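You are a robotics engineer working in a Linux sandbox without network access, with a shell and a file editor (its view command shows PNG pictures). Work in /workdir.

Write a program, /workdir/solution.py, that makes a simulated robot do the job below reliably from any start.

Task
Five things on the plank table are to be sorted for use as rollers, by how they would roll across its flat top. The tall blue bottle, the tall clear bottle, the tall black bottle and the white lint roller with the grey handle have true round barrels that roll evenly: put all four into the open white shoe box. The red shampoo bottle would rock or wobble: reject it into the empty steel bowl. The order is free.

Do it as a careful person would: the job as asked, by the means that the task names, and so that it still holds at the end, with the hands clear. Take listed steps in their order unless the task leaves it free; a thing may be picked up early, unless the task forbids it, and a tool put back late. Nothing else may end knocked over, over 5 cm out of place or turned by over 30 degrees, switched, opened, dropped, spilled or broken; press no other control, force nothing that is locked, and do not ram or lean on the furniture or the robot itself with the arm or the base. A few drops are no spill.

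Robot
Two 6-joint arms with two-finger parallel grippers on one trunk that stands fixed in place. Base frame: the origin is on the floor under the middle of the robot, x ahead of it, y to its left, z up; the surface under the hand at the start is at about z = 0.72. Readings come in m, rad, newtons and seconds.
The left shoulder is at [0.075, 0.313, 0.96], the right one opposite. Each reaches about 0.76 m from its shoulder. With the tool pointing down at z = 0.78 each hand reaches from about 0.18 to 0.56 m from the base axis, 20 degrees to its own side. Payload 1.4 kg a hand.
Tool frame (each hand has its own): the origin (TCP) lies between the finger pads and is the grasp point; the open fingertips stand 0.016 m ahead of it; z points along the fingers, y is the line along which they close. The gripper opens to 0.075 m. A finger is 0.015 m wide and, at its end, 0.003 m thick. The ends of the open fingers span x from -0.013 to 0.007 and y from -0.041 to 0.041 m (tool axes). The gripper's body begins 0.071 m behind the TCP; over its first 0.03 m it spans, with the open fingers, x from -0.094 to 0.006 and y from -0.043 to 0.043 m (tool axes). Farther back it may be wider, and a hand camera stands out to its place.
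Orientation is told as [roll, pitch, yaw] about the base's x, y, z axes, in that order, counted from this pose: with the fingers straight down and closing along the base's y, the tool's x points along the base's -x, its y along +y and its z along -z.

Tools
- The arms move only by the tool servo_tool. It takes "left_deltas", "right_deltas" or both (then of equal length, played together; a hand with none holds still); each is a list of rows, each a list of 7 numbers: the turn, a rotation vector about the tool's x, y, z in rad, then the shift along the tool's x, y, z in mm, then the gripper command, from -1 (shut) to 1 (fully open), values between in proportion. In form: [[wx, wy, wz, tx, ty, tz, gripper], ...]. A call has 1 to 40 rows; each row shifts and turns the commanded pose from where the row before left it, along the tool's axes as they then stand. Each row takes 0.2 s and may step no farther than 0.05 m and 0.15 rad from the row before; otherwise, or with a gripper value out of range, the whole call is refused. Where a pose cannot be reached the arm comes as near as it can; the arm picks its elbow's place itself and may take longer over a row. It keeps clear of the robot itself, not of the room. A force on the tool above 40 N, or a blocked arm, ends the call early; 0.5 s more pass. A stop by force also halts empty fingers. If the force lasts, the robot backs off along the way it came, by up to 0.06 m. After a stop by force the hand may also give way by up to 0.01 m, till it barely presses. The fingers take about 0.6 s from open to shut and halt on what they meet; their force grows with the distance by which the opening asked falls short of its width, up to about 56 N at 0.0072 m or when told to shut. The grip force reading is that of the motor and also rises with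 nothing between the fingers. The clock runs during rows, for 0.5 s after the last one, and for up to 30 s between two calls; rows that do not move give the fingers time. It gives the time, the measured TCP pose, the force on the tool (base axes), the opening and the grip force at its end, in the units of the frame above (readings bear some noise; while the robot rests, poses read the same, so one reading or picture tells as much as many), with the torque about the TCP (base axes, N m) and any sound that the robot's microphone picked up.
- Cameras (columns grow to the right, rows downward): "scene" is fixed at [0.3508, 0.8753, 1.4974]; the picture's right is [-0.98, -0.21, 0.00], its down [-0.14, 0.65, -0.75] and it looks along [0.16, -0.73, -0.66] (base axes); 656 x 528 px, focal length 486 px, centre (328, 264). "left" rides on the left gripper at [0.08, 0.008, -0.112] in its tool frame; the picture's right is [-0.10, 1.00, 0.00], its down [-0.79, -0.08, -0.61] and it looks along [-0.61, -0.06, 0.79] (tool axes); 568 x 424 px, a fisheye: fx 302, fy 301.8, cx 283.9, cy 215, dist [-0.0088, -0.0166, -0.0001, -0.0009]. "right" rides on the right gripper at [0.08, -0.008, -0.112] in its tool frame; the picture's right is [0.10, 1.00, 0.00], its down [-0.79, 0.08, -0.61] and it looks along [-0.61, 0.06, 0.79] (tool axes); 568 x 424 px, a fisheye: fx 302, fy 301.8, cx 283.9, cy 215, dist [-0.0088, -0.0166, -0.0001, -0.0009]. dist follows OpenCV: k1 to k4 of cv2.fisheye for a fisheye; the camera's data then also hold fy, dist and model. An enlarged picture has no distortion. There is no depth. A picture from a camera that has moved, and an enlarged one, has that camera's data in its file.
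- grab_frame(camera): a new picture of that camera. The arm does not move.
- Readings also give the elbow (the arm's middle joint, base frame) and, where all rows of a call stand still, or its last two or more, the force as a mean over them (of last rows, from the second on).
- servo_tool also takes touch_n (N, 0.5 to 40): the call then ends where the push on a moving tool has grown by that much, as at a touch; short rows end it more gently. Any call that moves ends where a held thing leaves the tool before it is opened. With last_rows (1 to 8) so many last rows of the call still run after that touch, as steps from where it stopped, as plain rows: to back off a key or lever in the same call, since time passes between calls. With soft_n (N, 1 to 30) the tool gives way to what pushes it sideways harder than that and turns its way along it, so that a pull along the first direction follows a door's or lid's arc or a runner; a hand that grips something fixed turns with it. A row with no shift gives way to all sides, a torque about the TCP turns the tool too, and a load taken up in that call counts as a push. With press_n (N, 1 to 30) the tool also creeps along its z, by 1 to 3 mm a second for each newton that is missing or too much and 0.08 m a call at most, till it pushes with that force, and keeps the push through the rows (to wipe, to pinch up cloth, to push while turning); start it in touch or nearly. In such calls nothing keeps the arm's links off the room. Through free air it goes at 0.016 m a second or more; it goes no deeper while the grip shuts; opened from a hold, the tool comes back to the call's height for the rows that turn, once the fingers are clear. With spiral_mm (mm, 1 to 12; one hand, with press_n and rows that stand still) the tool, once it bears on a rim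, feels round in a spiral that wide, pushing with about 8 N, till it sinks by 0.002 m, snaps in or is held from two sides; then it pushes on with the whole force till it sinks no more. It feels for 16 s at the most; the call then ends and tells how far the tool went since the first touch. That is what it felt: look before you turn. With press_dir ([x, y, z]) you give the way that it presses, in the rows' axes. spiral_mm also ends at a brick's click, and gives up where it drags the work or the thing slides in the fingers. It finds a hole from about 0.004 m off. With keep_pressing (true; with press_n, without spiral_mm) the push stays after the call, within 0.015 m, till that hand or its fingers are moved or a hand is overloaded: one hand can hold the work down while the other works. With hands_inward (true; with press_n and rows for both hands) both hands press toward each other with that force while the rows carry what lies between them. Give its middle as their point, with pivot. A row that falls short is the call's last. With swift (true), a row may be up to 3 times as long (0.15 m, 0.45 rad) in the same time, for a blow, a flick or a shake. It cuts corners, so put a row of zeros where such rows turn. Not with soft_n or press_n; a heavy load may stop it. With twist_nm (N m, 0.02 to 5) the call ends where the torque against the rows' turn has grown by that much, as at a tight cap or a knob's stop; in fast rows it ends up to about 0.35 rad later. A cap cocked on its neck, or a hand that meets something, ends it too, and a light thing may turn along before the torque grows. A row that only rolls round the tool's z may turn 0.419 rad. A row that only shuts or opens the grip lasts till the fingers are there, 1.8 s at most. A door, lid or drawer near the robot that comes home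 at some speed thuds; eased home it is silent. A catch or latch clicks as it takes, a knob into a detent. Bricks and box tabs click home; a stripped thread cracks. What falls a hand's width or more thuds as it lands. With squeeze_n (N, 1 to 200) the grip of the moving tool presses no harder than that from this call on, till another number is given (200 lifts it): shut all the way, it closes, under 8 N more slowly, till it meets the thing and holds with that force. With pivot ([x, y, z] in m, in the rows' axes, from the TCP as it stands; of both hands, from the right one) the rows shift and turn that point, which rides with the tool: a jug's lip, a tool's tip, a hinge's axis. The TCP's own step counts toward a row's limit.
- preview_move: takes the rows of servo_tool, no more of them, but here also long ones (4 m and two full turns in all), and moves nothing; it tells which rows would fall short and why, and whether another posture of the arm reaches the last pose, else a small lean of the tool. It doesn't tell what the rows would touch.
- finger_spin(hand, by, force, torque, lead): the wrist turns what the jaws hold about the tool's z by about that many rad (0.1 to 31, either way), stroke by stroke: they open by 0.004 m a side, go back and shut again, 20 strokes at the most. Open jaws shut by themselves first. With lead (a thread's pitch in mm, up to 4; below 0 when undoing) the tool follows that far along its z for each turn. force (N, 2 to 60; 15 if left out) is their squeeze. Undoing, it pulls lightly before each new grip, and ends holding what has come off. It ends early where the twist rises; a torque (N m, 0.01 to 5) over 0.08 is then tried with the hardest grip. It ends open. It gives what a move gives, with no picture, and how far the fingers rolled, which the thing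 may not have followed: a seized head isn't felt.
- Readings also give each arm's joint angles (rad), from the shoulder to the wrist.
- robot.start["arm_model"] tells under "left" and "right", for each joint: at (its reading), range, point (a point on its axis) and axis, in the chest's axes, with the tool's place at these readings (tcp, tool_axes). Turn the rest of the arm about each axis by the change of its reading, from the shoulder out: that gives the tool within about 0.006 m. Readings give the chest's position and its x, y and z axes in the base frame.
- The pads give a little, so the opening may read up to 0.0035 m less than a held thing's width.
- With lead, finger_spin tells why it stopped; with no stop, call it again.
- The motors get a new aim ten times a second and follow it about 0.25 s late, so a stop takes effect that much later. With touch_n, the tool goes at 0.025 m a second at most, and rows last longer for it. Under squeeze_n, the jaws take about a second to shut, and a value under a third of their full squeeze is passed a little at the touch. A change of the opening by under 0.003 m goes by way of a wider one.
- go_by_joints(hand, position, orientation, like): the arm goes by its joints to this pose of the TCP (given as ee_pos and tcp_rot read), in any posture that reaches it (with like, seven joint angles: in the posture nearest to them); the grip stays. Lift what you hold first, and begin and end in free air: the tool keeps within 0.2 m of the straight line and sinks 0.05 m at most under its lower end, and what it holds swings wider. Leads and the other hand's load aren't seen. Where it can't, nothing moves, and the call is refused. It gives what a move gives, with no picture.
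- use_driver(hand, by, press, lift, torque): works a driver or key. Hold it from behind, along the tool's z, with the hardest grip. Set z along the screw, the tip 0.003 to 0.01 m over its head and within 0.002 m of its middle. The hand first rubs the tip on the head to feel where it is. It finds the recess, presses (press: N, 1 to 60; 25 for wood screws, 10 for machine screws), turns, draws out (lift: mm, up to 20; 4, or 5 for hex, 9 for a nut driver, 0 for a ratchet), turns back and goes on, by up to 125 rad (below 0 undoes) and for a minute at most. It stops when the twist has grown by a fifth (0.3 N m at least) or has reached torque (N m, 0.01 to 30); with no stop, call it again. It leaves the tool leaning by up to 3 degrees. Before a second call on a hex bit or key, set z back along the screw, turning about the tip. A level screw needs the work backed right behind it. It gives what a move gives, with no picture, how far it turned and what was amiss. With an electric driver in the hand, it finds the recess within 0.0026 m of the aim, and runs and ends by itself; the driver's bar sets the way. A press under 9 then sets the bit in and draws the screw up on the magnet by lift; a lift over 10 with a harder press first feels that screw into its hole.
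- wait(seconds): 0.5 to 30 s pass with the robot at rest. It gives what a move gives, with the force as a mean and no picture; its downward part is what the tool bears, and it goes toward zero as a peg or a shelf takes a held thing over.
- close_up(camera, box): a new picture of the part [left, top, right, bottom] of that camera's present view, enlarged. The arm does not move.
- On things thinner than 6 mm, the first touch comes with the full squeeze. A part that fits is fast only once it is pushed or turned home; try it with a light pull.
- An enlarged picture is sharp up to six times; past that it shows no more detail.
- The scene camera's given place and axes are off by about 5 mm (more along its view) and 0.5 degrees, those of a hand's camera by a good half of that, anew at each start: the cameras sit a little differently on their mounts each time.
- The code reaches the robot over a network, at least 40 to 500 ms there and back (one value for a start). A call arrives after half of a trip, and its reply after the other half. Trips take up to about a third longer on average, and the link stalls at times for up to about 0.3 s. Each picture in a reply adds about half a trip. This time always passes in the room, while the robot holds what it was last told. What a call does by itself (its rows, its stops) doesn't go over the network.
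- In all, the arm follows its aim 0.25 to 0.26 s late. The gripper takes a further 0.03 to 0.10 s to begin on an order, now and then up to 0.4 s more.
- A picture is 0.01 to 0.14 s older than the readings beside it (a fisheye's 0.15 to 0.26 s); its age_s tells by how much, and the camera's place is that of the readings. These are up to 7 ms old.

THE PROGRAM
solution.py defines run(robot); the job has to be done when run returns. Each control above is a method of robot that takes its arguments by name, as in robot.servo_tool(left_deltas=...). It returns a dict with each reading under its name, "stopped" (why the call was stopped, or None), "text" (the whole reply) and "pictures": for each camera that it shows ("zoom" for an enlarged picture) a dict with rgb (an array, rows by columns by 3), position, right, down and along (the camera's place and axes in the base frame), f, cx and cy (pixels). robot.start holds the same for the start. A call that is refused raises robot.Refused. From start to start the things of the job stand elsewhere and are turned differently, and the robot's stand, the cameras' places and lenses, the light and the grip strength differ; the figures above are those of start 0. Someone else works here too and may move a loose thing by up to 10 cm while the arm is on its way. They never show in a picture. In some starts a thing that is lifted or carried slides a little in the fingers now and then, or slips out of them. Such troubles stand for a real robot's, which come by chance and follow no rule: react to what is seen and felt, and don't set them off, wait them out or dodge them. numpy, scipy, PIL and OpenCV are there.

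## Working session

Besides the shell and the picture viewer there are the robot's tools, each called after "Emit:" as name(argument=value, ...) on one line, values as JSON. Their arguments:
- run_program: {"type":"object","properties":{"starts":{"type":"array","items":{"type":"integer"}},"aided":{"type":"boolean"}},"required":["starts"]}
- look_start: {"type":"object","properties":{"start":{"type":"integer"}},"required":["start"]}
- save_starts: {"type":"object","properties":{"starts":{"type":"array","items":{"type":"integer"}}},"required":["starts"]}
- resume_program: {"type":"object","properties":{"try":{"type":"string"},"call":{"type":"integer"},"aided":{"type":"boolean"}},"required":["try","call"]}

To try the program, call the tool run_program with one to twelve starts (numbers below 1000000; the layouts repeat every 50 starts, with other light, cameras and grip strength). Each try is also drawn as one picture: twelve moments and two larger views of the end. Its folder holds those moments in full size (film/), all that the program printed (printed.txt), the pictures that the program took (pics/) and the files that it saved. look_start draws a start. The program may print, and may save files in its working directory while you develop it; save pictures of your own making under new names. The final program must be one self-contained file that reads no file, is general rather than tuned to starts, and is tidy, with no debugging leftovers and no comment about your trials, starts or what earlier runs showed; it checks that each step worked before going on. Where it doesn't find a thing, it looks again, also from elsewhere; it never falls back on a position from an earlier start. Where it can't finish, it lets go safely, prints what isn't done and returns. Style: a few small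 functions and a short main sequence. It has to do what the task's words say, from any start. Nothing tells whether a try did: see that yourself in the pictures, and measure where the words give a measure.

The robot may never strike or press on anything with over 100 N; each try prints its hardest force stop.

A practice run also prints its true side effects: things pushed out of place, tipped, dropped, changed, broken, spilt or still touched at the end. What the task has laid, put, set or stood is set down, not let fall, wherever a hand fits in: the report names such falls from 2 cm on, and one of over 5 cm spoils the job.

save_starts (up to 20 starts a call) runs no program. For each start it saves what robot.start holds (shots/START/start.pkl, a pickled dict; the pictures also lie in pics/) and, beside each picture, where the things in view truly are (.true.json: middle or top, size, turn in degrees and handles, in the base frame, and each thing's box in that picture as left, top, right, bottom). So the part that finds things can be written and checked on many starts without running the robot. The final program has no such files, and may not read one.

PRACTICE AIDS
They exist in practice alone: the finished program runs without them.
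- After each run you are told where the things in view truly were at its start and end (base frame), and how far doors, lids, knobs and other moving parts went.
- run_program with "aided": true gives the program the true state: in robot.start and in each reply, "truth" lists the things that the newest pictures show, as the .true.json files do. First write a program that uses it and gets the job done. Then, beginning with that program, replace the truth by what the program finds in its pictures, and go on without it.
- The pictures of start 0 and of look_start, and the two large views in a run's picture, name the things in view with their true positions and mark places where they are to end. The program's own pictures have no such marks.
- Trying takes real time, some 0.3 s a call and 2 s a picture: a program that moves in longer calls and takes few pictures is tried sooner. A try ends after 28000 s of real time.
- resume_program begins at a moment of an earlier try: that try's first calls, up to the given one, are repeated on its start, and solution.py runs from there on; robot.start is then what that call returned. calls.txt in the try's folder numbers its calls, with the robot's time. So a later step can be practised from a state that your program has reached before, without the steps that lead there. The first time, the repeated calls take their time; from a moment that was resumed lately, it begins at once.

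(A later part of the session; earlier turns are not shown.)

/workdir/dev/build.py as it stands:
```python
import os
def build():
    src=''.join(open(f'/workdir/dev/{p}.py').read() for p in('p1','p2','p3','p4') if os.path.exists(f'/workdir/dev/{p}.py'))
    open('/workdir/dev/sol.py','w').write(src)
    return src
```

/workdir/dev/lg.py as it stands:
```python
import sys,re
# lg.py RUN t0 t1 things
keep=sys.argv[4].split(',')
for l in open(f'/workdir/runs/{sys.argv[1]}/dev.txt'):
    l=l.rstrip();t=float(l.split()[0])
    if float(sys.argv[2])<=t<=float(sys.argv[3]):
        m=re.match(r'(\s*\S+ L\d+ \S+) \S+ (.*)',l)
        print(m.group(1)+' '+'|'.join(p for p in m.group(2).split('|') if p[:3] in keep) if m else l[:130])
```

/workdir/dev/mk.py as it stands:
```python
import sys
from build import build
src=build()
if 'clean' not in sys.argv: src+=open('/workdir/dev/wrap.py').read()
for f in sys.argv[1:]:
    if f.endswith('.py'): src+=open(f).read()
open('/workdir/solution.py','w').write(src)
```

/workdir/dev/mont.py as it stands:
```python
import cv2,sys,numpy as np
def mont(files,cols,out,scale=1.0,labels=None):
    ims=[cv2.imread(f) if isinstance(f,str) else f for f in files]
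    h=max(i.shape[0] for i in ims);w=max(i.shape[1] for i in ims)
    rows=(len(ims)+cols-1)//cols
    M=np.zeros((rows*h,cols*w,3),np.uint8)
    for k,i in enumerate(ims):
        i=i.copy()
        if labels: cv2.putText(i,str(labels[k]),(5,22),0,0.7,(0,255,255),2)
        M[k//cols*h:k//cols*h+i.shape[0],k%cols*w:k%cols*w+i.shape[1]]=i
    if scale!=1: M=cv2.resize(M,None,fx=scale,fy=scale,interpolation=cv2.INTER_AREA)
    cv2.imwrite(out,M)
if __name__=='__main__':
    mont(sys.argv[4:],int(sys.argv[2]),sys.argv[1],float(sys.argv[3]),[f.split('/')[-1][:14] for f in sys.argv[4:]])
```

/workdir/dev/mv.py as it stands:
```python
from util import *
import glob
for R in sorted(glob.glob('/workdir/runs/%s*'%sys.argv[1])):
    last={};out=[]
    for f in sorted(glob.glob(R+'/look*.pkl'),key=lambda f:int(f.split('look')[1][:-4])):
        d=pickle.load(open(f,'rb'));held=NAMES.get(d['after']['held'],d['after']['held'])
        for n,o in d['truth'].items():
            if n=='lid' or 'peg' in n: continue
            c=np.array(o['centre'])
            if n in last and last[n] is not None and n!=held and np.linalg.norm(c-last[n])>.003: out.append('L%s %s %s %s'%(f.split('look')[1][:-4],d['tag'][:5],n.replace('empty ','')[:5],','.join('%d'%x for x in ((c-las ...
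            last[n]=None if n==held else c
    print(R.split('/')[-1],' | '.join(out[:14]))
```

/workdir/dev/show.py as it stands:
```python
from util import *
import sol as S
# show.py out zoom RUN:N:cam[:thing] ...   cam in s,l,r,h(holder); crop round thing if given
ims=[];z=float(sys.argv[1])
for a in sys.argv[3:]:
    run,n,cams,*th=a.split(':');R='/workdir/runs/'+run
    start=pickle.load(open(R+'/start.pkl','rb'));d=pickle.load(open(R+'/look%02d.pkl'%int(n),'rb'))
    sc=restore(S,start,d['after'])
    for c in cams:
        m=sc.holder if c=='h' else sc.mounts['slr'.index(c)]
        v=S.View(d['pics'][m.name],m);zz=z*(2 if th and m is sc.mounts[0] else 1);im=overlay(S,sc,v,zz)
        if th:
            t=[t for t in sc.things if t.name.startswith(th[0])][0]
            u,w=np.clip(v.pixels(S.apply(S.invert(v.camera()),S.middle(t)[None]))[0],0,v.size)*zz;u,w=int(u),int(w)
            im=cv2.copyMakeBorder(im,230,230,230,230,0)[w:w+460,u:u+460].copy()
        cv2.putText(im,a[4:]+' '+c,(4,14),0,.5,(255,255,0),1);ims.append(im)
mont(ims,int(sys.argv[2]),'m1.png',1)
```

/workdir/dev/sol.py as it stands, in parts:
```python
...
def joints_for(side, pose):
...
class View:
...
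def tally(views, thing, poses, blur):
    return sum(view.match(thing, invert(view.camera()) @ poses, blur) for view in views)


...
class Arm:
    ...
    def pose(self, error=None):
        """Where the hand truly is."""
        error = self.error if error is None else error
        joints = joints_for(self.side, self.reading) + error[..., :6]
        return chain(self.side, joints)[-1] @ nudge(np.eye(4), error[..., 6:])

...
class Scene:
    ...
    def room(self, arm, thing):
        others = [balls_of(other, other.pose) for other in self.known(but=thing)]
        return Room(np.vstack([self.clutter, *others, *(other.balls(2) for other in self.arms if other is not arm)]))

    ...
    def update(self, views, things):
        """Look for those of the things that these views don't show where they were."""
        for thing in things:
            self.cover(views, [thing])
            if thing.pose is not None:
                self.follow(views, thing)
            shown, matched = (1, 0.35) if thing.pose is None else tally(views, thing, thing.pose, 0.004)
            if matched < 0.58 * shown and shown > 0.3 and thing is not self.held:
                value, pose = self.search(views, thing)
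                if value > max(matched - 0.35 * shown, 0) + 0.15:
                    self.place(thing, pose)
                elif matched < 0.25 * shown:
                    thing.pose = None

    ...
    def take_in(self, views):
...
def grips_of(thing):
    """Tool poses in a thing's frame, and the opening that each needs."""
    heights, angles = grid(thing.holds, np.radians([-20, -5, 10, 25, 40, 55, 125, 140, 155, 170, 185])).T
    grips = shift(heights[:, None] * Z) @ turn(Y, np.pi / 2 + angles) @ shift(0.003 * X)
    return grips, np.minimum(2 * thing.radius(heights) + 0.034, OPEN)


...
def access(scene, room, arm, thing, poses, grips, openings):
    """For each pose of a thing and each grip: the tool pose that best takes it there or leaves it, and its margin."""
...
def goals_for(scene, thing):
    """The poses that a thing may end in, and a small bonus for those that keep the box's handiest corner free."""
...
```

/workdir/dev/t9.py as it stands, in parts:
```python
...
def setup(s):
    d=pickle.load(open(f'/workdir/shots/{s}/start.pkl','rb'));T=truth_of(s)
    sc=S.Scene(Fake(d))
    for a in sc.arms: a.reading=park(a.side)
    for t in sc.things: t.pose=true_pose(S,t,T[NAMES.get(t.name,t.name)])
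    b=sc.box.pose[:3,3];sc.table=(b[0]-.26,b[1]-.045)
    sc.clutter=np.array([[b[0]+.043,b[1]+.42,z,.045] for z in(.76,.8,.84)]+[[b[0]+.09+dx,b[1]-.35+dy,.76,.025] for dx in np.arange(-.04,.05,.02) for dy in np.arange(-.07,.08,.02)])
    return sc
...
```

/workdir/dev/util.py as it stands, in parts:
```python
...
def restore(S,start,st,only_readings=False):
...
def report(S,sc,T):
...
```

Emit:
run_program(starts=[0,11,25,2,8,4], aided=true)

```text
start 0: the program ran to its end; ended at 550 s after 273 calls; force stops 0; side effects: none; picture: runs/012_start0/film.png
truly, at the start (base frame, m): lint roller middle [0.546, 0.444, 0.746], turned 110.0 degrees; shoe box middle [0.665, 0.207, 0.778], turned -1.0 degrees; empty black bottle middle [0.524, 0.051, 0.829], turned -89.0 degrees; empty clear bottle middle [0.438, 0.094, 0.819], turned -106.0 degrees; empty blue bottle middle [0.439, 0.249, 0.839], turned -16.0 degrees; red shampoo bottle middle [0.505, -0.085, 0.794], turned 156.0 degrees; bright steel rinse bowl middle [0.512, -0.33, 0.748], turned -27.0 degrees; lid middle [0.505, -0.085, 0.863], turned 156.0 degrees; lid middle [0.439, 0.249, 0.953], turned -16.0 degrees; lid middle [0.524, 0.051, 0.933], turned -89.0 degrees; clothes peg jaw middle [0.758, -0.254, 0.729], turned to -0.0 degrees (shut 0.0, open 15.0); lid middle [0.438, 0.094, 0.913], turned -106.0 degrees; clothes peg middle [0.754, -0.247, 0.729], turned 176.0 degrees; green basket middle [0.752, -0.194, 0.751], turned 93.0 degrees; clothes peg jaw middle [0.755, -0.227, 0.729], turned to -0.0 degrees (shut 0.0, open 15.0); clothes peg middle [0.751, -0.22, 0.729], turned -177.0 degrees
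truly, at the end (base frame, m): lint roller middle [0.58, 0.222, 0.832], turned 70.0 degrees; shoe box middle [0.665, 0.207, 0.778], turned -1.0 degrees; empty black bottle middle [0.694, 0.193, 0.833], turned -64.0 degrees; empty clear bottle middle [0.754, 0.157, 0.823], turned -94.0 degrees; empty blue bottle middle [0.593, 0.156, 0.843], turned -17.0 degrees; red shampoo bottle middle [0.516, -0.33, 0.798], turned 124.0 degrees; bright steel rinse bowl middle [0.512, -0.33, 0.748], turned -27.0 degrees; lid middle [0.516, -0.33, 0.867], turned 124.0 degrees; lid middle [0.593, 0.156, 0.957], turned -17.0 degrees; lid middle [0.694, 0.193, 0.937], turned -64.0 degrees
truly, parts that move: clothes peg jaw turns from 0 (shut) to 15 (open) degrees: -0 at the start, -0 to -0 on the way, -0 at the end; clothes peg jaw turns from 0 (shut) to 15 (open) degrees: -0 at the start, -0 to -0 on the way, -0 at the end; glass case lid turns from 0 (shut) to 105 (open) degrees: -0 at the start, -0 to -0 on the way, -0 at the end; clothes peg jaw turns from 0 (shut) to 15 (open) degrees: -0 at the start, -0 to -0 on the way, -0 at the end; clothes peg jaw turns from 0 (shut) to 15 (open) degrees: -0 at the start, -0 to -0 on the way, -0 at the end; soap pump slides from 0 (shut) to 13 (open) mm: -0 at the start, -0 to -0 on the way, -0 at the end; stain remover spray trigger turns from 0 (shut) to 20 (open) degrees: -0 at the start, -0 to -0 on the way, -0 at the end; clothes peg jaw turns from 0 (shut) to 15 (open) degrees: -0 at the start, -0 to -0 on the way, -0 at the end
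stopped in row 5 (left hand): the held thing left the tool; the commanded pose is now the measured one
All five things are sorted.

start 11: the program ran to its end; ended at 427 s after 239 calls; force stops 0; side effects: none; picture: runs/012_start11/film.png
truly, at the start (base frame, m): lint roller middle [0.552, 0.335, 0.746], turned -163.0 degrees; shoe box middle [0.662, 0.105, 0.778], turned 90.0 degrees; empty black bottle middle [0.5, -0.007, 0.829], turned 158.0 degrees; empty clear bottle middle [0.52, 0.08, 0.819], turned 90.0 degrees; empty blue bottle middle [0.481, 0.189, 0.839], turned 177.0 degrees; red shampoo bottle middle [0.449, -0.101, 0.794], turned -15.0 degrees; bright steel rinse bowl middle [0.518, -0.396, 0.748], turned -139.0 degrees; lid middle [0.449, -0.101, 0.863], turned -15.0 degrees; lid middle [0.5, -0.007, 0.933], turned 158.0 degrees; lid middle [0.481, 0.189, 0.953], turned 177.0 degrees; green basket middle [0.752, -0.244, 0.751], turned 93.0 degrees; lid middle [0.52, 0.08, 0.913], turned 90.0 degrees
truly, at the end (base frame, m): lint roller middle [0.619, -0.005, 0.832], turned 146.0 degrees; shoe box middle [0.662, 0.105, 0.778], turned 90.0 degrees; empty black bottle middle [0.654, 0.083, 0.833], turned 145.0 degrees; empty clear bottle middle [0.683, 0.0, 0.823], turned 142.0 degrees; empty blue bottle middle [0.689, 0.164, 0.843], turned 177.0 degrees; red shampoo bottle middle [0.523, -0.396, 0.798], turned -55.0 degrees; bright steel rinse bowl middle [0.518, -0.396, 0.748], turned -139.0 degrees; lid middle [0.523, -0.396, 0.867], turned -55.0 degrees; lid middle [0.689, 0.164, 0.957], turned 177.0 degrees; lid middle [0.654, 0.083, 0.937], turned 145.0 degrees
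truly, parts that move: power strip switch turns from -9 (shut) to 9 (open) degrees: 9 at the start, 9 to 9 on the way, 9 at the end; clothes peg jaw turns from 0 (shut) to 15 (open) degrees: -0 at the start, -0 to -0 on the way, -0 at the end; clothes peg jaw turns from 0 (shut) to 15 (open) degrees: -0 at the start, -0 to -0 on the way, -0 at the end; clothes peg jaw turns from 0 (shut) to 15 (open) degrees: -0 at the start, -0 to -0 on the way, -0 at the end; clothes peg jaw turns from 0 (shut) to 15 (open) degrees: -0 at the start, -0 to -0 on the way, -0 at the end; glass case lid turns from 0 (shut) to 105 (open) degrees: -0 at the start, -0 to -0 on the way, -0 at the end; clothes peg jaw turns from 0 (shut) to 15 (open) degrees: -0 at the start, -0 to -0 on the way, -0 at the end; clothes peg jaw turns from 0 (shut) to 15 (open) degrees: -0 at the start, -0 to -0 on the way, -0 at the end
All five things are sorted.

start 25: the program ran to its end; ended at 1209 s after 691 calls; force stops 0; side effects: none; picture: runs/012_start25/film.png
truly, at the start (base frame, m): lint roller middle [0.599, 0.345, 0.746], turned 9.0 degrees; shoe box middle [0.712, 0.055, 0.778], turned 90.0 degrees; empty black bottle middle [0.555, -0.062, 0.829], turned -6.0 degrees; empty clear bottle middle [0.546, 0.018, 0.819], turned 174.0 degrees; empty blue bottle middle [0.523, 0.126, 0.839], turned -7.0 degrees; red shampoo bottle middle [0.539, -0.167, 0.794], turned -138.0 degrees; bright steel rinse bowl middle [0.554, -0.41, 0.748], turned -90.0 degrees; lid middle [0.555, -0.062, 0.933], turned -7.0 degrees; lid middle [0.539, -0.167, 0.863], turned -138.0 degrees; lid middle [0.546, 0.018, 0.913], turned 174.0 degrees; lid middle [0.523, 0.126, 0.953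], turned -7.0 degrees
truly, at the end (base frame, m): lint roller middle [0.541, 0.33, 0.746], turned 69.0 degrees; shoe box middle [0.712, 0.055, 0.778], turned 90.0 degrees; empty black bottle middle [0.665, 0.047, 0.833], turned 44.0 degrees; empty clear bottle middle [0.702, -0.042, 0.823], turned -127.0 degrees; empty blue bottle middle [0.702, 0.137, 0.843], turned 5.0 degrees; red shampoo bottle middle [0.558, -0.409, 0.798], turned -163.0 degrees; bright steel rinse bowl middle [0.554, -0.41, 0.748], turned -90.0 degrees; lid middle [0.558, -0.409, 0.867], turned -163.0 degrees
truly, parts that move: clothes peg jaw turns from 0 (shut) to 15 (open) degrees: -0 at the start, -0 to -0 on the way, -0 at the end; clothes peg jaw turns from 0 (shut) to 15 (open) degrees: -0 at the start, -0 to -0 on the way, -0 at the end; clothes peg jaw turns from 0 (shut) to 15 (open) degrees: -0 at the start, -0 to -0 on the way, -0 at the end; clothes peg jaw turns from 0 (shut) to 15 (open) degrees: -0 at the start, -0 to -0 on the way, -0 at the end; glass case lid turns from 0 (shut) to 105 (open) degrees: -0 at the start, -0 to -0 on the way, -0 at the end; soap pump slides from 0 (shut) to 13 (open) mm: -0 at the start, -0 to -0 on the way, -0 at the end; stain remover spray trigger turns from 0 (shut) to 20 (open) degrees: -0 at the start, -0 to -0 on the way, -0 at the end
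Not done: lint roller

start 2: the program ran to its end; ended at 621 s after 322 calls; force stops 0; side effects: none; picture: runs/012_start2/film.png
truly, at the start (base frame, m): lint roller middle [0.566, 0.314, 0.746], turned -5.0 degrees; shoe box middle [0.712, 0.105, 0.778], turned 90.0 degrees; empty black bottle middle [0.531, -0.026, 0.829], turned -86.0 degrees; empty clear bottle middle [0.498, 0.071, 0.819], turned 111.0 degrees; empty blue bottle middle [0.547, 0.227, 0.839], turned 80.0 degrees; red shampoo bottle middle [0.651, -0.106, 0.794], turned 170.0 degrees; bright steel rinse bowl middle [0.581, -0.4, 0.748], turned 121.0 degrees; lid middle [0.531, -0.026, 0.933], turned -86.0 degrees; lid middle [0.498, 0.071, 0.913], turned 111.0 degrees; lid middle [0.547, 0.227, 0.953], turned 80.0 degrees; lid middle [0.651, -0.106, 0.863], turned 170.0 degrees
truly, at the end (base frame, m): lint roller middle [0.67, 0.169, 0.832], turned 164.0 degrees; shoe box middle [0.712, 0.105, 0.778], turned 90.0 degrees; empty black bottle middle [0.705, 0.106, 0.833], turned -60.0 degrees; empty clear bottle middle [0.669, 0.019, 0.823], turned 98.0 degrees; empty blue bottle middle [0.764, 0.208, 0.843], turned 81.0 degrees; red shampoo bottle middle [0.589, -0.4, 0.798], turned 118.0 degrees; bright steel rinse bowl middle [0.581, -0.4, 0.748], turned 121.0 degrees; lid middle [0.589, -0.4, 0.867], turned 118.0 degrees
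truly, parts that move: clothes peg jaw turns from 0 (shut) to 15 (open) degrees: -0 at the start, -0 to -0 on the way, -0 at the end; clothes peg jaw turns from 0 (shut) to 15 (open) degrees: -0 at the start, -0 to -0 on the way, -0 at the end; clothes peg jaw turns from 0 (shut) to 15 (open) degrees: -0 at the start, -0 to -0 on the way, -0 at the end; clothes peg jaw turns from 0 (shut) to 15 (open) degrees: -0 at the start, -0 to -0 on the way, -0 at the end; clothes peg jaw turns from 0 (shut) to 15 (open) degrees: -0 at the start, -0 to -0 on the way, -0 at the end; clothes peg jaw turns from 0 (shut) to 15 (open) degrees: -0 at the start, -0 to -0 on the way, -0 at the end; glass case lid turns from 0 (shut) to 105 (open) degrees: -0 at the start, -0 to -0 on the way, -0 at the end; soap pump slides from 0 (shut) to 13 (open) mm: -0 at the start, -0 to -0 on the way, -0 at the end
the black bottle is not where it was
the black bottle is not where it was
the black bottle is not where it was
the black bottle is not where it was
the black bottle is not where it was
the black bottle is not where it was
there is no room for the lint roller
the left hand has lost its load
the black bottle is not where it was
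All five things are sorted.

start 8: the program ran to its end; ended at 518 s after 245 calls; force stops 0; side effects: none; picture: runs/012_start8/film.png
truly, at the start (base frame, m): lint roller middle [0.56, 0.395, 0.746], turned 25.0 degrees; shoe box middle [0.712, 0.155, 0.778], turned 90.0 degrees; empty black bottle middle [0.532, 0.025, 0.829], turned -124.0 degrees; empty clear bottle middle [0.543, 0.124, 0.819], turned -38.0 degrees; empty blue bottle middle [0.565, 0.233, 0.839], turned -8.0 degrees; red shampoo bottle middle [0.557, -0.076, 0.794], turned -35.0 degrees; bright steel rinse bowl middle [0.601, -0.298, 0.748], turned -97.0 degrees; lid middle [0.557, -0.076, 0.863], turned -35.0 degrees; lid middle [0.532, 0.025, 0.933], turned -124.0 degrees; lid middle [0.565, 0.233, 0.953], turned -8.0 degrees; green basket middle [0.802, -0.194, 0.751], turned 93.0 degrees
truly, at the end (base frame, m): lint roller middle [0.705, 0.244, 0.832], turned 164.0 degrees; shoe box middle [0.712, 0.155, 0.778], turned 90.0 degrees; empty black bottle middle [0.682, 0.153, 0.833], turned -73.0 degrees; empty clear bottle middle [0.705, 0.093, 0.823], turned -24.0 degrees; empty blue bottle middle [0.772, 0.233, 0.843], turned -21.0 degrees; red shampoo bottle middle [0.604, -0.3, 0.798], turned -60.0 degrees; bright steel rinse bowl middle [0.601, -0.298, 0.748], turned -97.0 degrees; lid middle [0.604, -0.3, 0.867], turned -60.0 degrees; lid middle [0.682, 0.153, 0.937], turned -73.0 degrees
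truly, parts that move: clothes peg jaw turns from 0 (shut) to 15 (open) degrees: -0 at the start, -0 to -0 on the way, -0 at the end; clothes peg jaw turns from 0 (shut) to 15 (open) degrees: -0 at the start, -0 to -0 on the way, -0 at the end; clothes peg jaw turns from 0 (shut) to 15 (open) degrees: -0 at the start, -0 to -0 on the way, -0 at the end; clothes peg jaw turns from 0 (shut) to 15 (open) degrees: -0 at the start, -0 to -0 on the way, -0 at the end; clothes peg jaw turns from 0 (shut) to 15 (open) degrees: -0 at the start, -0 to -0 on the way, -0 at the end; glass case lid turns from 0 (shut) to 105 (open) degrees: -0 at the start, -0 to -0 on the way, -0 at the end; soap pump slides from 0 (shut) to 13 (open) mm: -0 at the start, -0 to -0 on the way, -0 at the end; drying time dial turns from -60 (shut) to 60 (open) degrees: -60 at the start, -60 to -60 on the way, -60 at the end
All five things are sorted.

start 4: the program ran to its end; ended at 440 s after 237 calls; force stops 0; side effects: none; picture: runs/012_start4/film.png
truly, at the start (base frame, m): lint roller middle [0.479, 0.295, 0.746], turned 13.0 degrees; shoe box middle [0.612, 0.055, 0.778], turned 90.0 degrees; empty black bottle middle [0.443, -0.058, 0.829], turned -116.0 degrees; empty clear bottle middle [0.418, 0.036, 0.819], turned 124.0 degrees; empty blue bottle middle [0.414, 0.157, 0.839], turned -61.0 degrees; red shampoo bottle middle [0.442, -0.186, 0.794], turned -16.0 degrees; bright steel rinse bowl middle [0.5, -0.372, 0.748], turned -173.0 degrees; lid middle [0.443, -0.058, 0.933], turned -116.0 degrees; lid middle [0.418, 0.036, 0.913], turned 124.0 degrees; lid middle [0.442, -0.186, 0.863], turned -16.0 degrees; lid middle [0.414, 0.157, 0.953],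 turned -61.0 degrees; soap pump middle [0.665, 0.475, 0.854], slid to -0.0 (shut 0.0, open 0.013); stain remover spray trigger middle [0.675, 0.556, 0.9], turned to -0.0 degrees (shut 0.0, open 20.0)
truly, at the end (base frame, m): lint roller middle [0.571, 0.094, 0.832], turned 151.0 degrees; shoe box middle [0.612, 0.055, 0.778], turned 90.0 degrees; empty black bottle middle [0.603, 0.029, 0.833], turned -90.0 degrees; empty clear bottle middle [0.635, -0.033, 0.823], turned 111.0 degrees; empty blue bottle middle [0.635, 0.114, 0.843], turned -48.0 degrees; red shampoo bottle middle [0.501, -0.374, 0.798], turned -42.0 degrees; bright steel rinse bowl middle [0.5, -0.372, 0.748], turned -173.0 degrees; lid middle [0.501, -0.374, 0.867], turned -42.0 degrees; lid middle [0.635, 0.114, 0.957], turned -48.0 degrees; lid middle [0.603, 0.029, 0.937], turned -90.0 degrees; lid middle [0.635, -0.033, 0.917], turned 111.0 degrees
truly, parts that move: soap pump slides from 0 (shut) to 13 (open) mm: -0 at the start, -0 to -0 on the way, -0 at the end; stain remover spray trigger turns from 0 (shut) to 20 (open) degrees: -0 at the start, -0 to -0 on the way, -0 at the end; clothes peg jaw turns from 0 (shut) to 15 (open) degrees: -0 at the start, -0 to -0 on the way, -0 at the end; clothes peg jaw turns from 0 (shut) to 15 (open) degrees: -0 at the start, -0 to -0 on the way, -0 at the end; clothes peg jaw turns from 0 (shut) to 15 (open) degrees: -0 at the start, -0 to -0 on the way, -0 at the end; clothes peg jaw turns from 0 (shut) to 15 (open) degrees: -0 at the start, -0 to -0 on the way, -0 at the end; glass case lid turns from 0 (shut) to 105 (open) degrees: -0 at the start, -0 to -0 on the way, -0 at the end
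All five things are sorted.
```

```bash
cd /workdir/dev; for s in 25 2; do echo == $s; grep -v " L[0-9]\|GRASP" ../runs/012_start$s/dev.txt | cut -c1-130; done; python3 mv.py 012 | sed 's/L[0-9]* [a-z_]* shoel [-0-9,]* | //g'
```

```text
== 25
 12.0 MOVE red shampoo bottle right merit 24 h 0.138 gamma 55 
 84.8 RELEASE red shampoo bottle at [ 555. -411.  725.] tilt 1.0 w 0.0281
 91.9 MOVE clear bottle right merit 15 h 0.187 gamma 10 
149.2 RELEASE clear bottle at [696. -52. 724.] tilt 0.8 w 0.0302
158.3 MOVE black bottle left merit 15 h 0.207 gamma 10 
225.2 RELEASE black bottle at [676.  43. 723.] tilt 1.1 w 0.0302
235.5 MOVE blue bottle left merit 3 h 0.227 gamma 10 
296.6 RELEASE blue bottle at [713. 129. 721.] tilt 1.2 w 0.0306
305.4 MOVE lint roller left merit -0 h 0.181 gamma 170 staged
305.4 TRAVEL take l 4 9 15 24 32 33 33 33 33 33 33 min 4
363.2 RELEASE lint roller at [620. 438. 746.] tilt 90.5 w 0.0292
366.3 TRAVEL go_to_lookout l 33 33 33 33 31 26 21 15 10 5 1 min 1
371.8 MOVE lint roller left merit 1 h 0.068 gamma 155 staged
371.8 TRAVEL take l 3 8 13 21 28 33 33 33 33 33 28 min 3
406.5 TRAVEL put l -2 0 1 4 7 11 14 17 20 24 26 min -2
429.7 RELEASE lint roller at [619. 441. 745.] tilt 90.1 w 0.0508
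432.8 TRAVEL go_to_lookout l 28 33 33 33 33 33 27 20 13 6 1 min 1
438.4 MOVE lint roller left merit -1 h 0.068 gamma 155 staged
438.4 TRAVEL take l 2 7 12 20 28 33 33 33 33 33 29 min 2
502.0 RELEASE lint roller at [616. 238. 745.] tilt 90.0 w 0.0508
505.1 TRAVEL go_to_lookout l 32 33 33 33 33 30 24 17 11 5 0 min 0
510.7 MOVE lint roller left merit 1 h 0.068 gamma 155 staged
510.7 TRAVEL take l 1 5 9 16 23 29 33 33 33 33 31 min 1
566.0 RELEASE lint roller at [612. 436. 744.] tilt 90.0 w 0.0508
569.1 TRAVEL go_to_lookout l 25 33 33 33 33 33 28 20 12 4 0 min 0
574.7 MOVE lint roller left merit 1 h 0.068 gamma 155 staged
574.7 TRAVEL take l 1 6 12 20 28 33 33 33 33 33 33 min 1
632.8 RELEASE lint roller at [612. 432. 745.] tilt 90.5 w 0.0508
635.9 TRAVEL go_to_lookout l 26 33 33 33 33 33 30 22 13 5 0 min 0
641.5 MOVE lint roller left merit -5 h 0.068 gamma 155 staged
641.5 TRAVEL take l 1 6 12 20 28 33 33 33 33 33 32 min 1
696.1 RELEASE lint roller at [609. 230. 745.] tilt 90.3 w 0.0508
699.1 TRAVEL go_to_lookout l 33 33 33 33 33 28 22 16 9 3 0 min 0
704.8 MOVE lint roller left merit -5 h 0.068 gamma 155 staged
704.8 TRAVEL take l 1 5 10 17 24 31 33 33 33 33 33 min 1
754.1 RELEASE lint roller at [606. 228. 745.] tilt 90.2 w 0.0508
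757.2 TRAVEL go_to_lookout l 28 33 33 33 33 28 21 15 9 3 0 min 0
762.8 MOVE lint roller left merit -5 h 0.068 gamma 155 staged
762.8 TRAVEL take l 0 5 10 17 24 31 33 33 33 33 33 min 0
822.1 RELEASE lint roller at [607. 227. 745.] tilt 90.2 w 0.0508
825.2 TRAVEL go_to_lookout l 33 33 33 33 33 32 25 18 11 4 0 min 0
830.6 MOVE lint roller left merit -4 h 0.068 gamma 155 staged
830.6 TRAVEL take l 0 5 10 17 25 32 33 33 33 33 33 min 0
879.6 RELEASE lint roller at [609. 224. 744.] tilt 89.9 w 0.0508
883.1 TRAVEL go_to_lookout l 32 33 33 33 33 30 23 16 10 3 0 min 0
888.7 MOVE lint roller left merit -1 h 0.068 gamma 155 staged
888.7 TRAVEL take l 1 5 10 17 24 31 33 33 33 33 33 min 1
944.3 RELEASE lint roller at [608. 424. 745.] tilt 90.3 w 0.0508
947.4 TRAVEL go_to_lookout l 29 33 33 33 33 33 28 20 12 4 -1 min -1
953.0 MOVE lint roller left merit -6 h 0.068 gamma 155 staged
953.0 TRAVEL take l 0 6 12 20 28 33 33 33 33 33 33 min 0
1003.4 RELEASE lint roller at [608. 422. 745.] tilt 90.1 w 0.0508
1006.5 TRAVEL go_to_lookout l 31 33 33 33 33 33 26 19 11 3 -1 min -1
1012.0 MOVE lint roller left merit -1 h 0.068 gamma 155 staged
1012.0 TRAVEL take l 1 6 12 20 29 33 33 33 33 33 33 min 1
1071.0 RELEASE lint roller at [608. 423. 746.] tilt 90.6 w 0.0508
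1074.1 TRAVEL go_to_lookout l 26 33 33 33 33 33 28 19 11 3 -1 min -1
1079.7 MOVE lint roller left merit -1 h 0.068 gamma 155 staged
1079.7 TRAVEL take l 1 6 12 20 28 33 33 33 33 33 33 min 1
1129.3 RELEASE lint roller at [608. 423. 745.] tilt 90.2 w 0.0508
1132.4 TRAVEL go_to_lookout l 26 33 33 33 33 33 28 20 12 3 -1 min -1
1138.2 MOVE lint roller left merit 2 h 0.068 gamma 155 staged
1138.2 TRAVEL take l 1 6 12 20 28 33 33 33 33 33 33 min 1
1198.9 RELEASE lint roller at [610. 425. 746.] tilt 90.6 w 0.0508
1202.0 TRAVEL go_to_lookout l 27 33 33 33 33 33 31 22 13 4 -1 min -1
1207.6 END real 1971s cpu 396s
== 2
 11.9 MOVE red shampoo bottle right merit 23 h 0.137 gamma 25 
 88.7 RELEASE red shampoo bottle at [ 585. -403.  724.] tilt 1.7 w 0.0268
 96.8 MOVE clear bottle left merit 20 h 0.187 gamma 10 
160.1 RELEASE clear bottle at [668.  20. 722.] tilt 1.0 w 0.0302
168.8 MOVE black bottle left merit 19 h 0.207 gamma 10 
233.1 RELEASE black bottle at [699. 105. 724.] tilt 1.2 w 0.0304
242.7 MOVE blue bottle left merit 4 h 0.227 gamma 10 
276.3 SETBACK the black bottle is not where it was
309.4 SETBACK the black bottle is not where it was
316.3 TRAVEL put l 3 4 5 7 9 10 12 14 16 17 18 min 3
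322.9 SETBACK the black bottle is not where it was
322.9 TRAVEL put l 4 3 9 15 19 19 18 18 17 16 16 min 3
353.9 RELEASE blue bottle at [759. 210. 724.] tilt 1.0 w 0.0306
362.6 MOVE lint roller left merit 21 h 0.180 gamma 140 staged
399.3 SETBACK the black bottle is not where it was
426.1 RELEASE lint roller at [572. 214. 746.] tilt 90.7 w 0.0298
434.0 MOVE lint roller left merit 19 h 0.175 gamma 25 
444.1 SETBACK the black bottle is not where it was
456.1 MOVE lint roller left merit 19 h 0.175 gamma 25 
466.0 SETBACK the black bottle is not where it was
478.1 MOVE lint roller left merit 20 h 0.175 gamma 25 
506.7 SETBACK there is no room for the lint roller
506.7 SETBACK the left hand has lost its load
522.7 MOVE lint roller left merit 21 h 0.175 gamma 25 
532.8 SETBACK the black bottle is not where it was
544.9 MOVE lint roller left merit 22 h 0.175 gamma 25 
613.0 RELEASE lint roller at [661. 170. 724.] tilt 1.3 w 0.0296
620.7 END real 1103s cpu 235s
012_start0 L24 move lint  -18,17,0 | L35 put blue  0,-3,0 | L36 set_d shoel 98,7,0
012_start11 L25 set_d shoel 98,7,0
012_start2 L59 set_d shoel 98,7,0
012_start25 L25 set_d shoel 98,7,0
012_start4 L38 set_d shoel 98,7,0
012_start8 L26 set_d shoel 98,7,0
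```

```bash
cd /workdir/dev; cat > t22.py <<'E'
from t9 import *
sc=setup(int(sys.argv[1]));print(sc.box.pose[:3,3])
keep={t:t.pose for t in sc.jobs}
for t in sc.jobs: t.pose=None
for t in (sc.jobs[1],sc.jobs[3],sc.roller):
    goals,_=S.goals_for(sc,t);grips,op=S.grips_of(t);rows=[]
    for arm in sc.arms:
        t0=time.time();room=sc.room(arm,t);t1=time.time();tools,m=S.access(sc,room,arm,t,goals,grips,op);t2=time.time()
        g=np.degrees(np.arctan2(-grips[:,2,2],-grips[:,2,0]))[m.argmax(1)]
        rows.append([' '.join('%2d/%-3d'%(a*1000,round(b)) if a>0 else '  .   ' for a,b in zip(r,q)) for r,q in zip(m.max(1).reshape(11,4).T,g.reshape(11,4).T)])
    print(t.name,'%.2f %.2f'%(t1-t0,t2-t1),goals[[0,3,-1],:2,3].round(2).tolist())
    for a,b in zip(*rows): print('  ',a,'|',b)
E
python3 t22.py 25
```

```text
[0.712 0.055 0.72 ]
clear bottle 0.16 0.03 [[0.76, -0.05], [0.67, -0.05], [0.67, 0.16]]
     .      .      .      .      .      .      .      .      .      .      .    |   .      .      .      .      .      .      .      .      .      .      .   
     .      .      .      .      .      .     3/10   3/10   3/10   3/10   9/10  |  9/-5    .      .      .      .      .      .      .      .      .      .   
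    2/-5  10/10  19/10  23/10  23/10  23/10  23/10  23/10  23/10  23/10  21/25  | 21/10  23/10  23/10  16/10   5/10   2/-5   2/-5    .      .      .      .   
   19/10  19/10  19/10  20/10  19/10  19/25  19/25  19/25  19/25  19/25  19/25  | 19/25  19/10  19/10  19/10  19/10  19/10  19/-5  19/-5  19/-5  12/-5    .   
blue bottle 0.15 0.03 [[0.76, -0.05], [0.67, -0.05], [0.67, 0.16]]
     .      .      .      .      .     0/-20  0/-20   .      .      .     5/-5  |   .      .      .      .      .      .      .      .      .      .      .   
     .      .      .     0/-5    .      .      .    12/10  23/10  23/10  21/10  |  5/-5   0/-5    .      .      .      .      .      .      .      .      .   
   10/-5  10/-5  10/-5  11/10  23/10  23/10  23/10  23/10  23/10  23/10  21/10  | 21/10  23/10  10/-5  10/-5  10/-5  10/-5   3/-5    .      .      .      .   
   19/-5  19/10  19/10  20/10  19/10  19/10  19/10  19/10  19/10  19/25  19/25  | 19/10  19/10  19/10  19/10  19/10  19/-5  19/-5  19/-5  13/-5    .      .   
lint roller 0.14 0.05 [[0.76, -0.06], [0.66, -0.05], [0.66, 0.16]]
     .      .      .      .      .      .      .      .      .      .     0/-5  |  0/-5    .      .      .      .      .      .      .      .      .      .   
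     .      .      .      .      .      .      .      .      .      .    14/-5  | 14/-5    .      .      .      .      .      .      .      .      .      .   
    6/-5  12/10  22/10  22/10  23/10  23/10  23/10  23/10  23/25  23/25  21/25  | 21/10  23/10  22/10  22/10  12/10   6/-5   2/-5    .      .      .      .   
   18/10  18/10  19/10  19/10  19/25  18/25  18/25  18/25  18/25  18/25  19/25  | 19/25  18/25  19/10  18/10  19/10  18/10  18/10  18/-5  18/-5  17/-5    .   
```

```bash
cd /workdir/dev; python3 lg.py 012_start2 230 620 bla,lin | grep " L[0-9]" | cut -c1-100 | awk '{printf "%s %s %s %s %s; ", $2,$5,$6,$7,$8; if(NR%3==0) print ""}'; python3 show.py 1.5 3 012_start2:20:slr:bla 012_start2:21:slr:bla
```

```text
L21 -2,0,0 1.2/74|lin -4,1,0 2.3/76; L22 -2,0,0 0.9/74|lin -4,1,0 1.3/68; L23 -2,0,0 0.8/80|lin -4,1,0 1.3/69; 
L24 -2,0,0 0.8/80|lin -4,1,0 1.3/68; L25 -2,0,0 0.8/75|lin -4,1,0 1.3/67; L26 -42,0,0 0.7/71|lin -4,1,0 1.7/65; 
L27 -42,0,0 0.7/70|lin -4,1,0 1.7/64; L28 -42,0,0 0.7/71|lin -4,1,0 1.7/64; L29 -3,0,0 0.8/79|lin -4,1,0 1.7/64; 
L30 -43,0,0 0.7/73|lin -4,1,0 1.7/64; L31 15,0,0 0.5/75|lin -4,1,0 1.7/64; L32 13,0,0 0.5/71|lin -4,1,0 1.7/63; 
L33 13,0,0 0.6/72|lin -4,1,0 1.7/63; L34 -2,0,0 0.8/72|lin -5,1,0 1.7/62; L35 -2,0,0 1.2/75|lin -4,0,0 2.7/71; 
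L36 -6,0,0 0.6/79|lin -5,1,0 2.7/65; L37 -6,0,0 0.6/79|lin -5,1,0 2.5/48; L38 -5,0,0 0.8/76|lin -7,0,-1 2.0/62; 
L39 17,0,0 0.6/70|lin -6,1,-2 1.8/67; L40 -6,0,0 0.6/78|lin -7,1,-2 1.8/66; L41 -5,0,0 0.6/78|lin -7,0,-1 1.8/70; 
L42 -7,0,0 0.6/80|lin -6,0,-1 1.8/68; L43 -4,0,0 1.2/75|lin -4,0,0 2.6/69; L44 14,1,0 0.5/70|lin -7,1,0 2.2/68; 
L45 -1,0,0 1.2/75|lin -4,0,0 2.6/70; L46 -47,0,0 0.7/70|lin -8,1,0 2.2/68; L47 -5,0,0 1.2/72|lin -6,0,0 2.6/70; 
L48 -6,0,0 0.6/74|lin -8,2,0 2.2/69; L49 -7,0,0 0.6/76|lin -9,1,0 2.0/67; L50 -8,0,0 0.6/78|lin -11,3,37 1.9/44; 
L51 -8,0,0 0.6/79|lin -10,0,0 2.1/69; L52 -7,0,0 1.2/75|lin -8,0,0 2.6/72; L53 -49,0,0 0.7/68|lin -10,1,0 2.2/68; 
L54 -7,0,0 1.2/74|lin -8,0,0 2.6/72; L55 -7,0,0 0.6/74|lin -11,2,0 2.2/69; L56 -10,0,0 0.6/77|lin -11,1,0 2.0/71; 
L57 -10,0,0 0.6/78|lin -11,1,0 1.8/72; L58 -7,0,0 0.8/68|lin -7,1,0 1.4/66; L59 -6,0,0 1.0/79|lin -9,0,0 1.2/51; 
```

View /workdir/dev/m1.png

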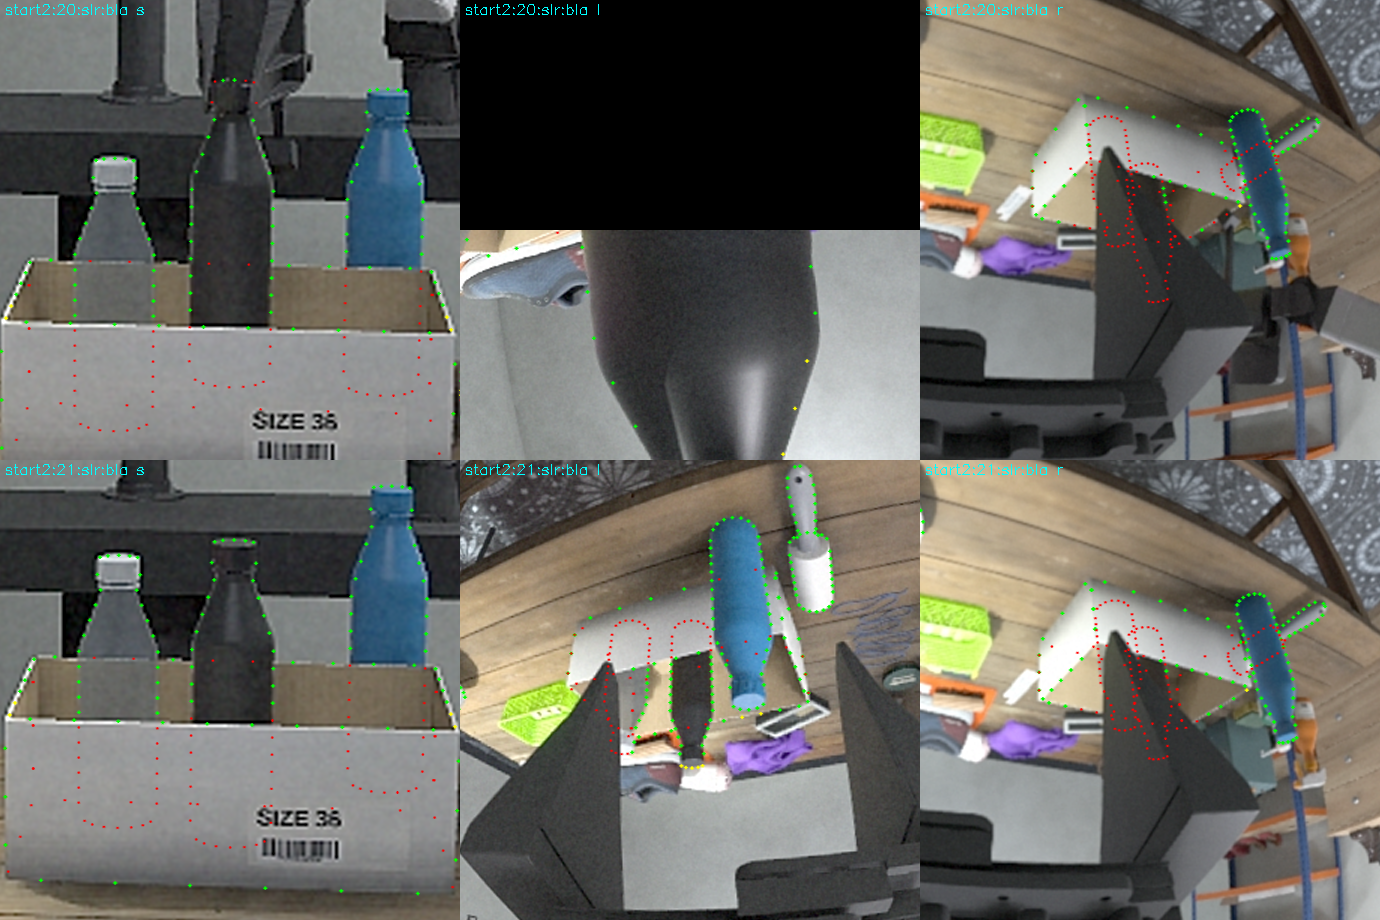

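```bash
cd /workdir/dev; python3 - <<'E'
s=open('p2.py').read()
s=s.replace("tally(views, thing, thing.pose, 0.004)","tally(views, thing, thing.pose, 0.0024)")
open('p2.py','w').write(s)
E
python3 mk.py
cat > t23.py <<'E'
from util import *
import sol as S
R='/workdir/runs/'+sys.argv[1];start=pickle.load(open(R+'/start.pkl','rb'))
for n in eval(sys.argv[2]):
    d=pickle.load(open(R+'/look%02d.pkl'%n,'rb'));sc=restore(S,start,d['before'])
    sc.take_in([S.View(d['pics'][m.name],m) for m in sc.mounts]);print(n,report(S,sc,d['truth']))
E
python3 t23.py 012_start2 "[26,30,31,39,44,46,53]"; python3 show.py 0.8 3 012_start2:21:lr 012_start4:0:lr 012_start0:0:lr
```

```text
26 blu -3,1 1.2/89|red -1,0 1.6/72|ste -2,1 1.7/93|sho -3,0 1.0/81|bla -4,0 0.6/74|lin -4,1 1.7/64|cle -4,1 0.6/85
30 blu -2,1 1.2/91|red -1,0 1.6/72|ste -2,1 1.7/93|sho -3,0 1.1/82|bla -3,0 0.6/69|lin -4,1 1.7/64|cle -4,1 0.6/84
31 blu -2,1 1.2/89|red -1,0 1.6/72|ste -2,1 1.7/93|sho -3,1 1.0/82|bla -43,0 0.6/70|lin -4,1 1.7/64|cle -5,1 0.6/85
39 blu -6,1 0.8/94|red -1,0 1.6/72|ste -2,1 1.7/93|sho -4,0 1.3/78|bla -5,0 0.6/77|lin -6,1 1.8/68|cle -6,1 0.7/74
44 blu -7,1 0.6/94|red -2,0 1.6/73|ste -3,1 1.7/92|sho -5,0 1.0/77|bla -5,0 0.6/75|lin -7,1 2.2/67|cle -5,1 0.6/83
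46 blu -8,2 0.6/95|red -2,0 1.6/72|ste -3,1 1.7/92|sho -5,1 1.0/76|bla -3,0 0.5/78|lin -8,1 2.2/68|cle -6,1 0.6/84
53 blu -10,2 0.6/94|red -2,1 1.6/72|ste -4,2 1.7/92|sho -7,1 1.0/78|bla -10,0 0.6/77|lin -10,2 2.2/69|cle -6,1 0.6/84
```

View /workdir/dev/m1.png

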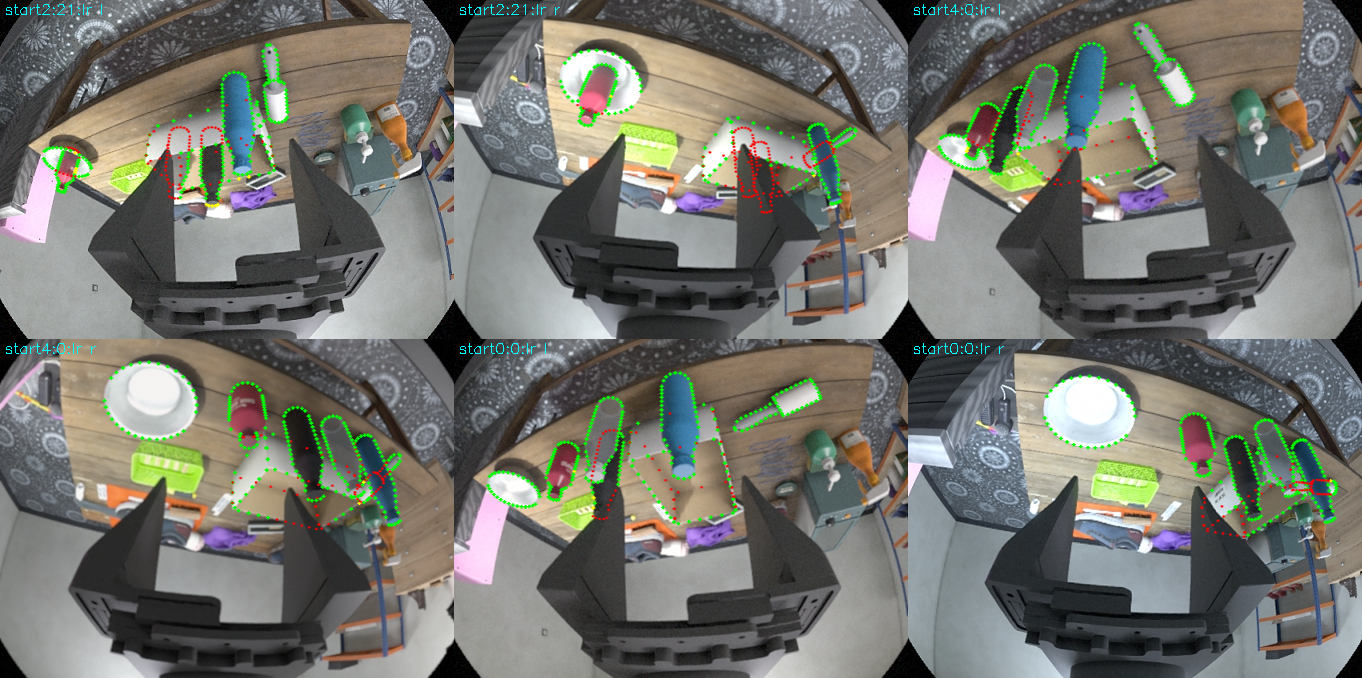

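```bash
cd /workdir/dev; python3 - <<'E'
from util import *
import sol as S,glob
for run in ('012_start25','012_start2','012_start8','012_start0','012_start4','012_start11'):
  R='/workdir/runs/'+run;start=pickle.load(open(R+'/start.pkl','rb'));print(run)
  for n in (0,15,30,40):
    d=pickle.load(open(R+'/look%02d.pkl'%n,'rb'));sc=restore(S,start,d['after'])
    print('  ',n,d['tag'][:5],[(a.error[:6]*1000).round().astype(int).tolist() for a in sc.arms],(sc.mounts[0].error*1000).round(),S.joints_for(1,sc.arms[0].reading).round(2) if n==0 else '',len(sc.clutter))
E
```

```text
012_start25
   0 surve [[-2, -40, -20, -27, -12, 10], [-8, 12, 1, 10, -5, 60]] [-2. -5.  1.  0. -0. -1.] [-0.06 -0.2   1.28  1.66 -0.08  0.17] 0
   15 reach [[-4, -35, 9, -52, -24, 27], [-20, 12, -10, 20, -8, 58]] [-7. -7. -0.  3. -7. -2.]  374
   30 put [[-6, -19, 10, -75, -25, 30], [-27, 28, -21, 14, -8, 59]] [ -8.  -7.  -2.   8. -13.  -4.]  394
   40 surve [[-2, -12, 1, -83, -24, 31], [-29, 39, -27, 9, -8, 60]] [ -9.  -6.  -3.  12. -17.  -5.]  428
012_start2
   0 surve [[7, 10, 5, 14, -6, -43], [3, 9, 1, 19, 3, -8]] [-4.  6.  4. -1. -1.  1.] [-0.07 -0.19  1.29  1.66 -0.07  0.17] 0
   15 take [[9, 15, -3, 27, -11, -35], [-10, 7, -9, 38, 7, -19]] [-5.  8.  5. -1. -1. -0.]  334
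   30 put [[6, 12, -2, 28, -10, -38], [-8, 8, -15, 43, 6, -19]] [-5.  8.  5. -2. -0. -2.]  342
   40 put [[6, 11, -3, 28, -10, -40], [-6, 8, -17, 46, 5, -19]] [-5.  8.  5. -3.  0. -2.]  370
012_start8
   0 surve [[1, 45, 23, 21, -7, -47], [2, -24, -12, -6, -12, -13]] [ 5.  0.  2. -0. -0.  1.] [-0.06 -0.2   1.29  1.66 -0.08  0.17] 0
   15 reach [[33, 67, -30, 56, -9, -29], [32, -21, 4, -30, -17, 2]] [ 9. -1.  2.  1. 11.  5.]  326
   30 reach [[27, 47, -24, 69, -12, -30], [36, -35, 11, -23, -17, 4]] [ 9. -2.  4. -4. 17.  6.]  336
   40 surve [[27, 39, -15, 77, -12, -36], [37, -43, 14, -17, -17, 6]] [ 8. -2.  6. -8. 19.  6.]  340
012_start0
   0 surve [[0, 7, 7, 6, 24, -6], [-5, -21, -2, 14, -8, 51]] [-2. -3.  6.  2.  1. -1.] [-0.06 -0.21  1.28  1.66 -0.08  0.18] 0
   15 take [[-12, 4, 4, 18, 32, -14], [-10, -35, 6, 17, -4, 44]] [-5. -1.  7.  1.  4. -2.]  506
   30 set_d [[-14, 7, 2, 15, 31, -19], [-13, -36, 6, 20, -1, 41]] [-5. -0.  8. -0.  3. -3.]  522
   40 take [[-6, 7, -1, 18, 33, -20], [-6, -19, 1, 12, 0, 39]] [-5. -0. 16. -4.  6. -2.]  456
012_start4
   0 surve [[-6, 2, 6, 15, 9, -14], [13, 4, 8, 14, 13, -30]] [-3. -3. -1.  1.  1. -1.] [-0.05 -0.2   1.28  1.67 -0.08  0.18] 0
   15 reach [[-9, 5, 1, 21, 14, -12], [4, 4, 8, 16, 14, -37]] [-4. -4. -3.  7.  1.  1.]  572
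   30 put [[-10, 3, -2, 21, 13, -12], [7, 2, 12, 14, 13, -36]] [-4. -4. -3.  7.  2.  2.]  608Traceback (most recent call last):
  File "<stdin>", line 6, in <module>
FileNotFoundError: [Errno 2] No such file or directory: '/workdir/runs/012_start4/look40.pkl'
```

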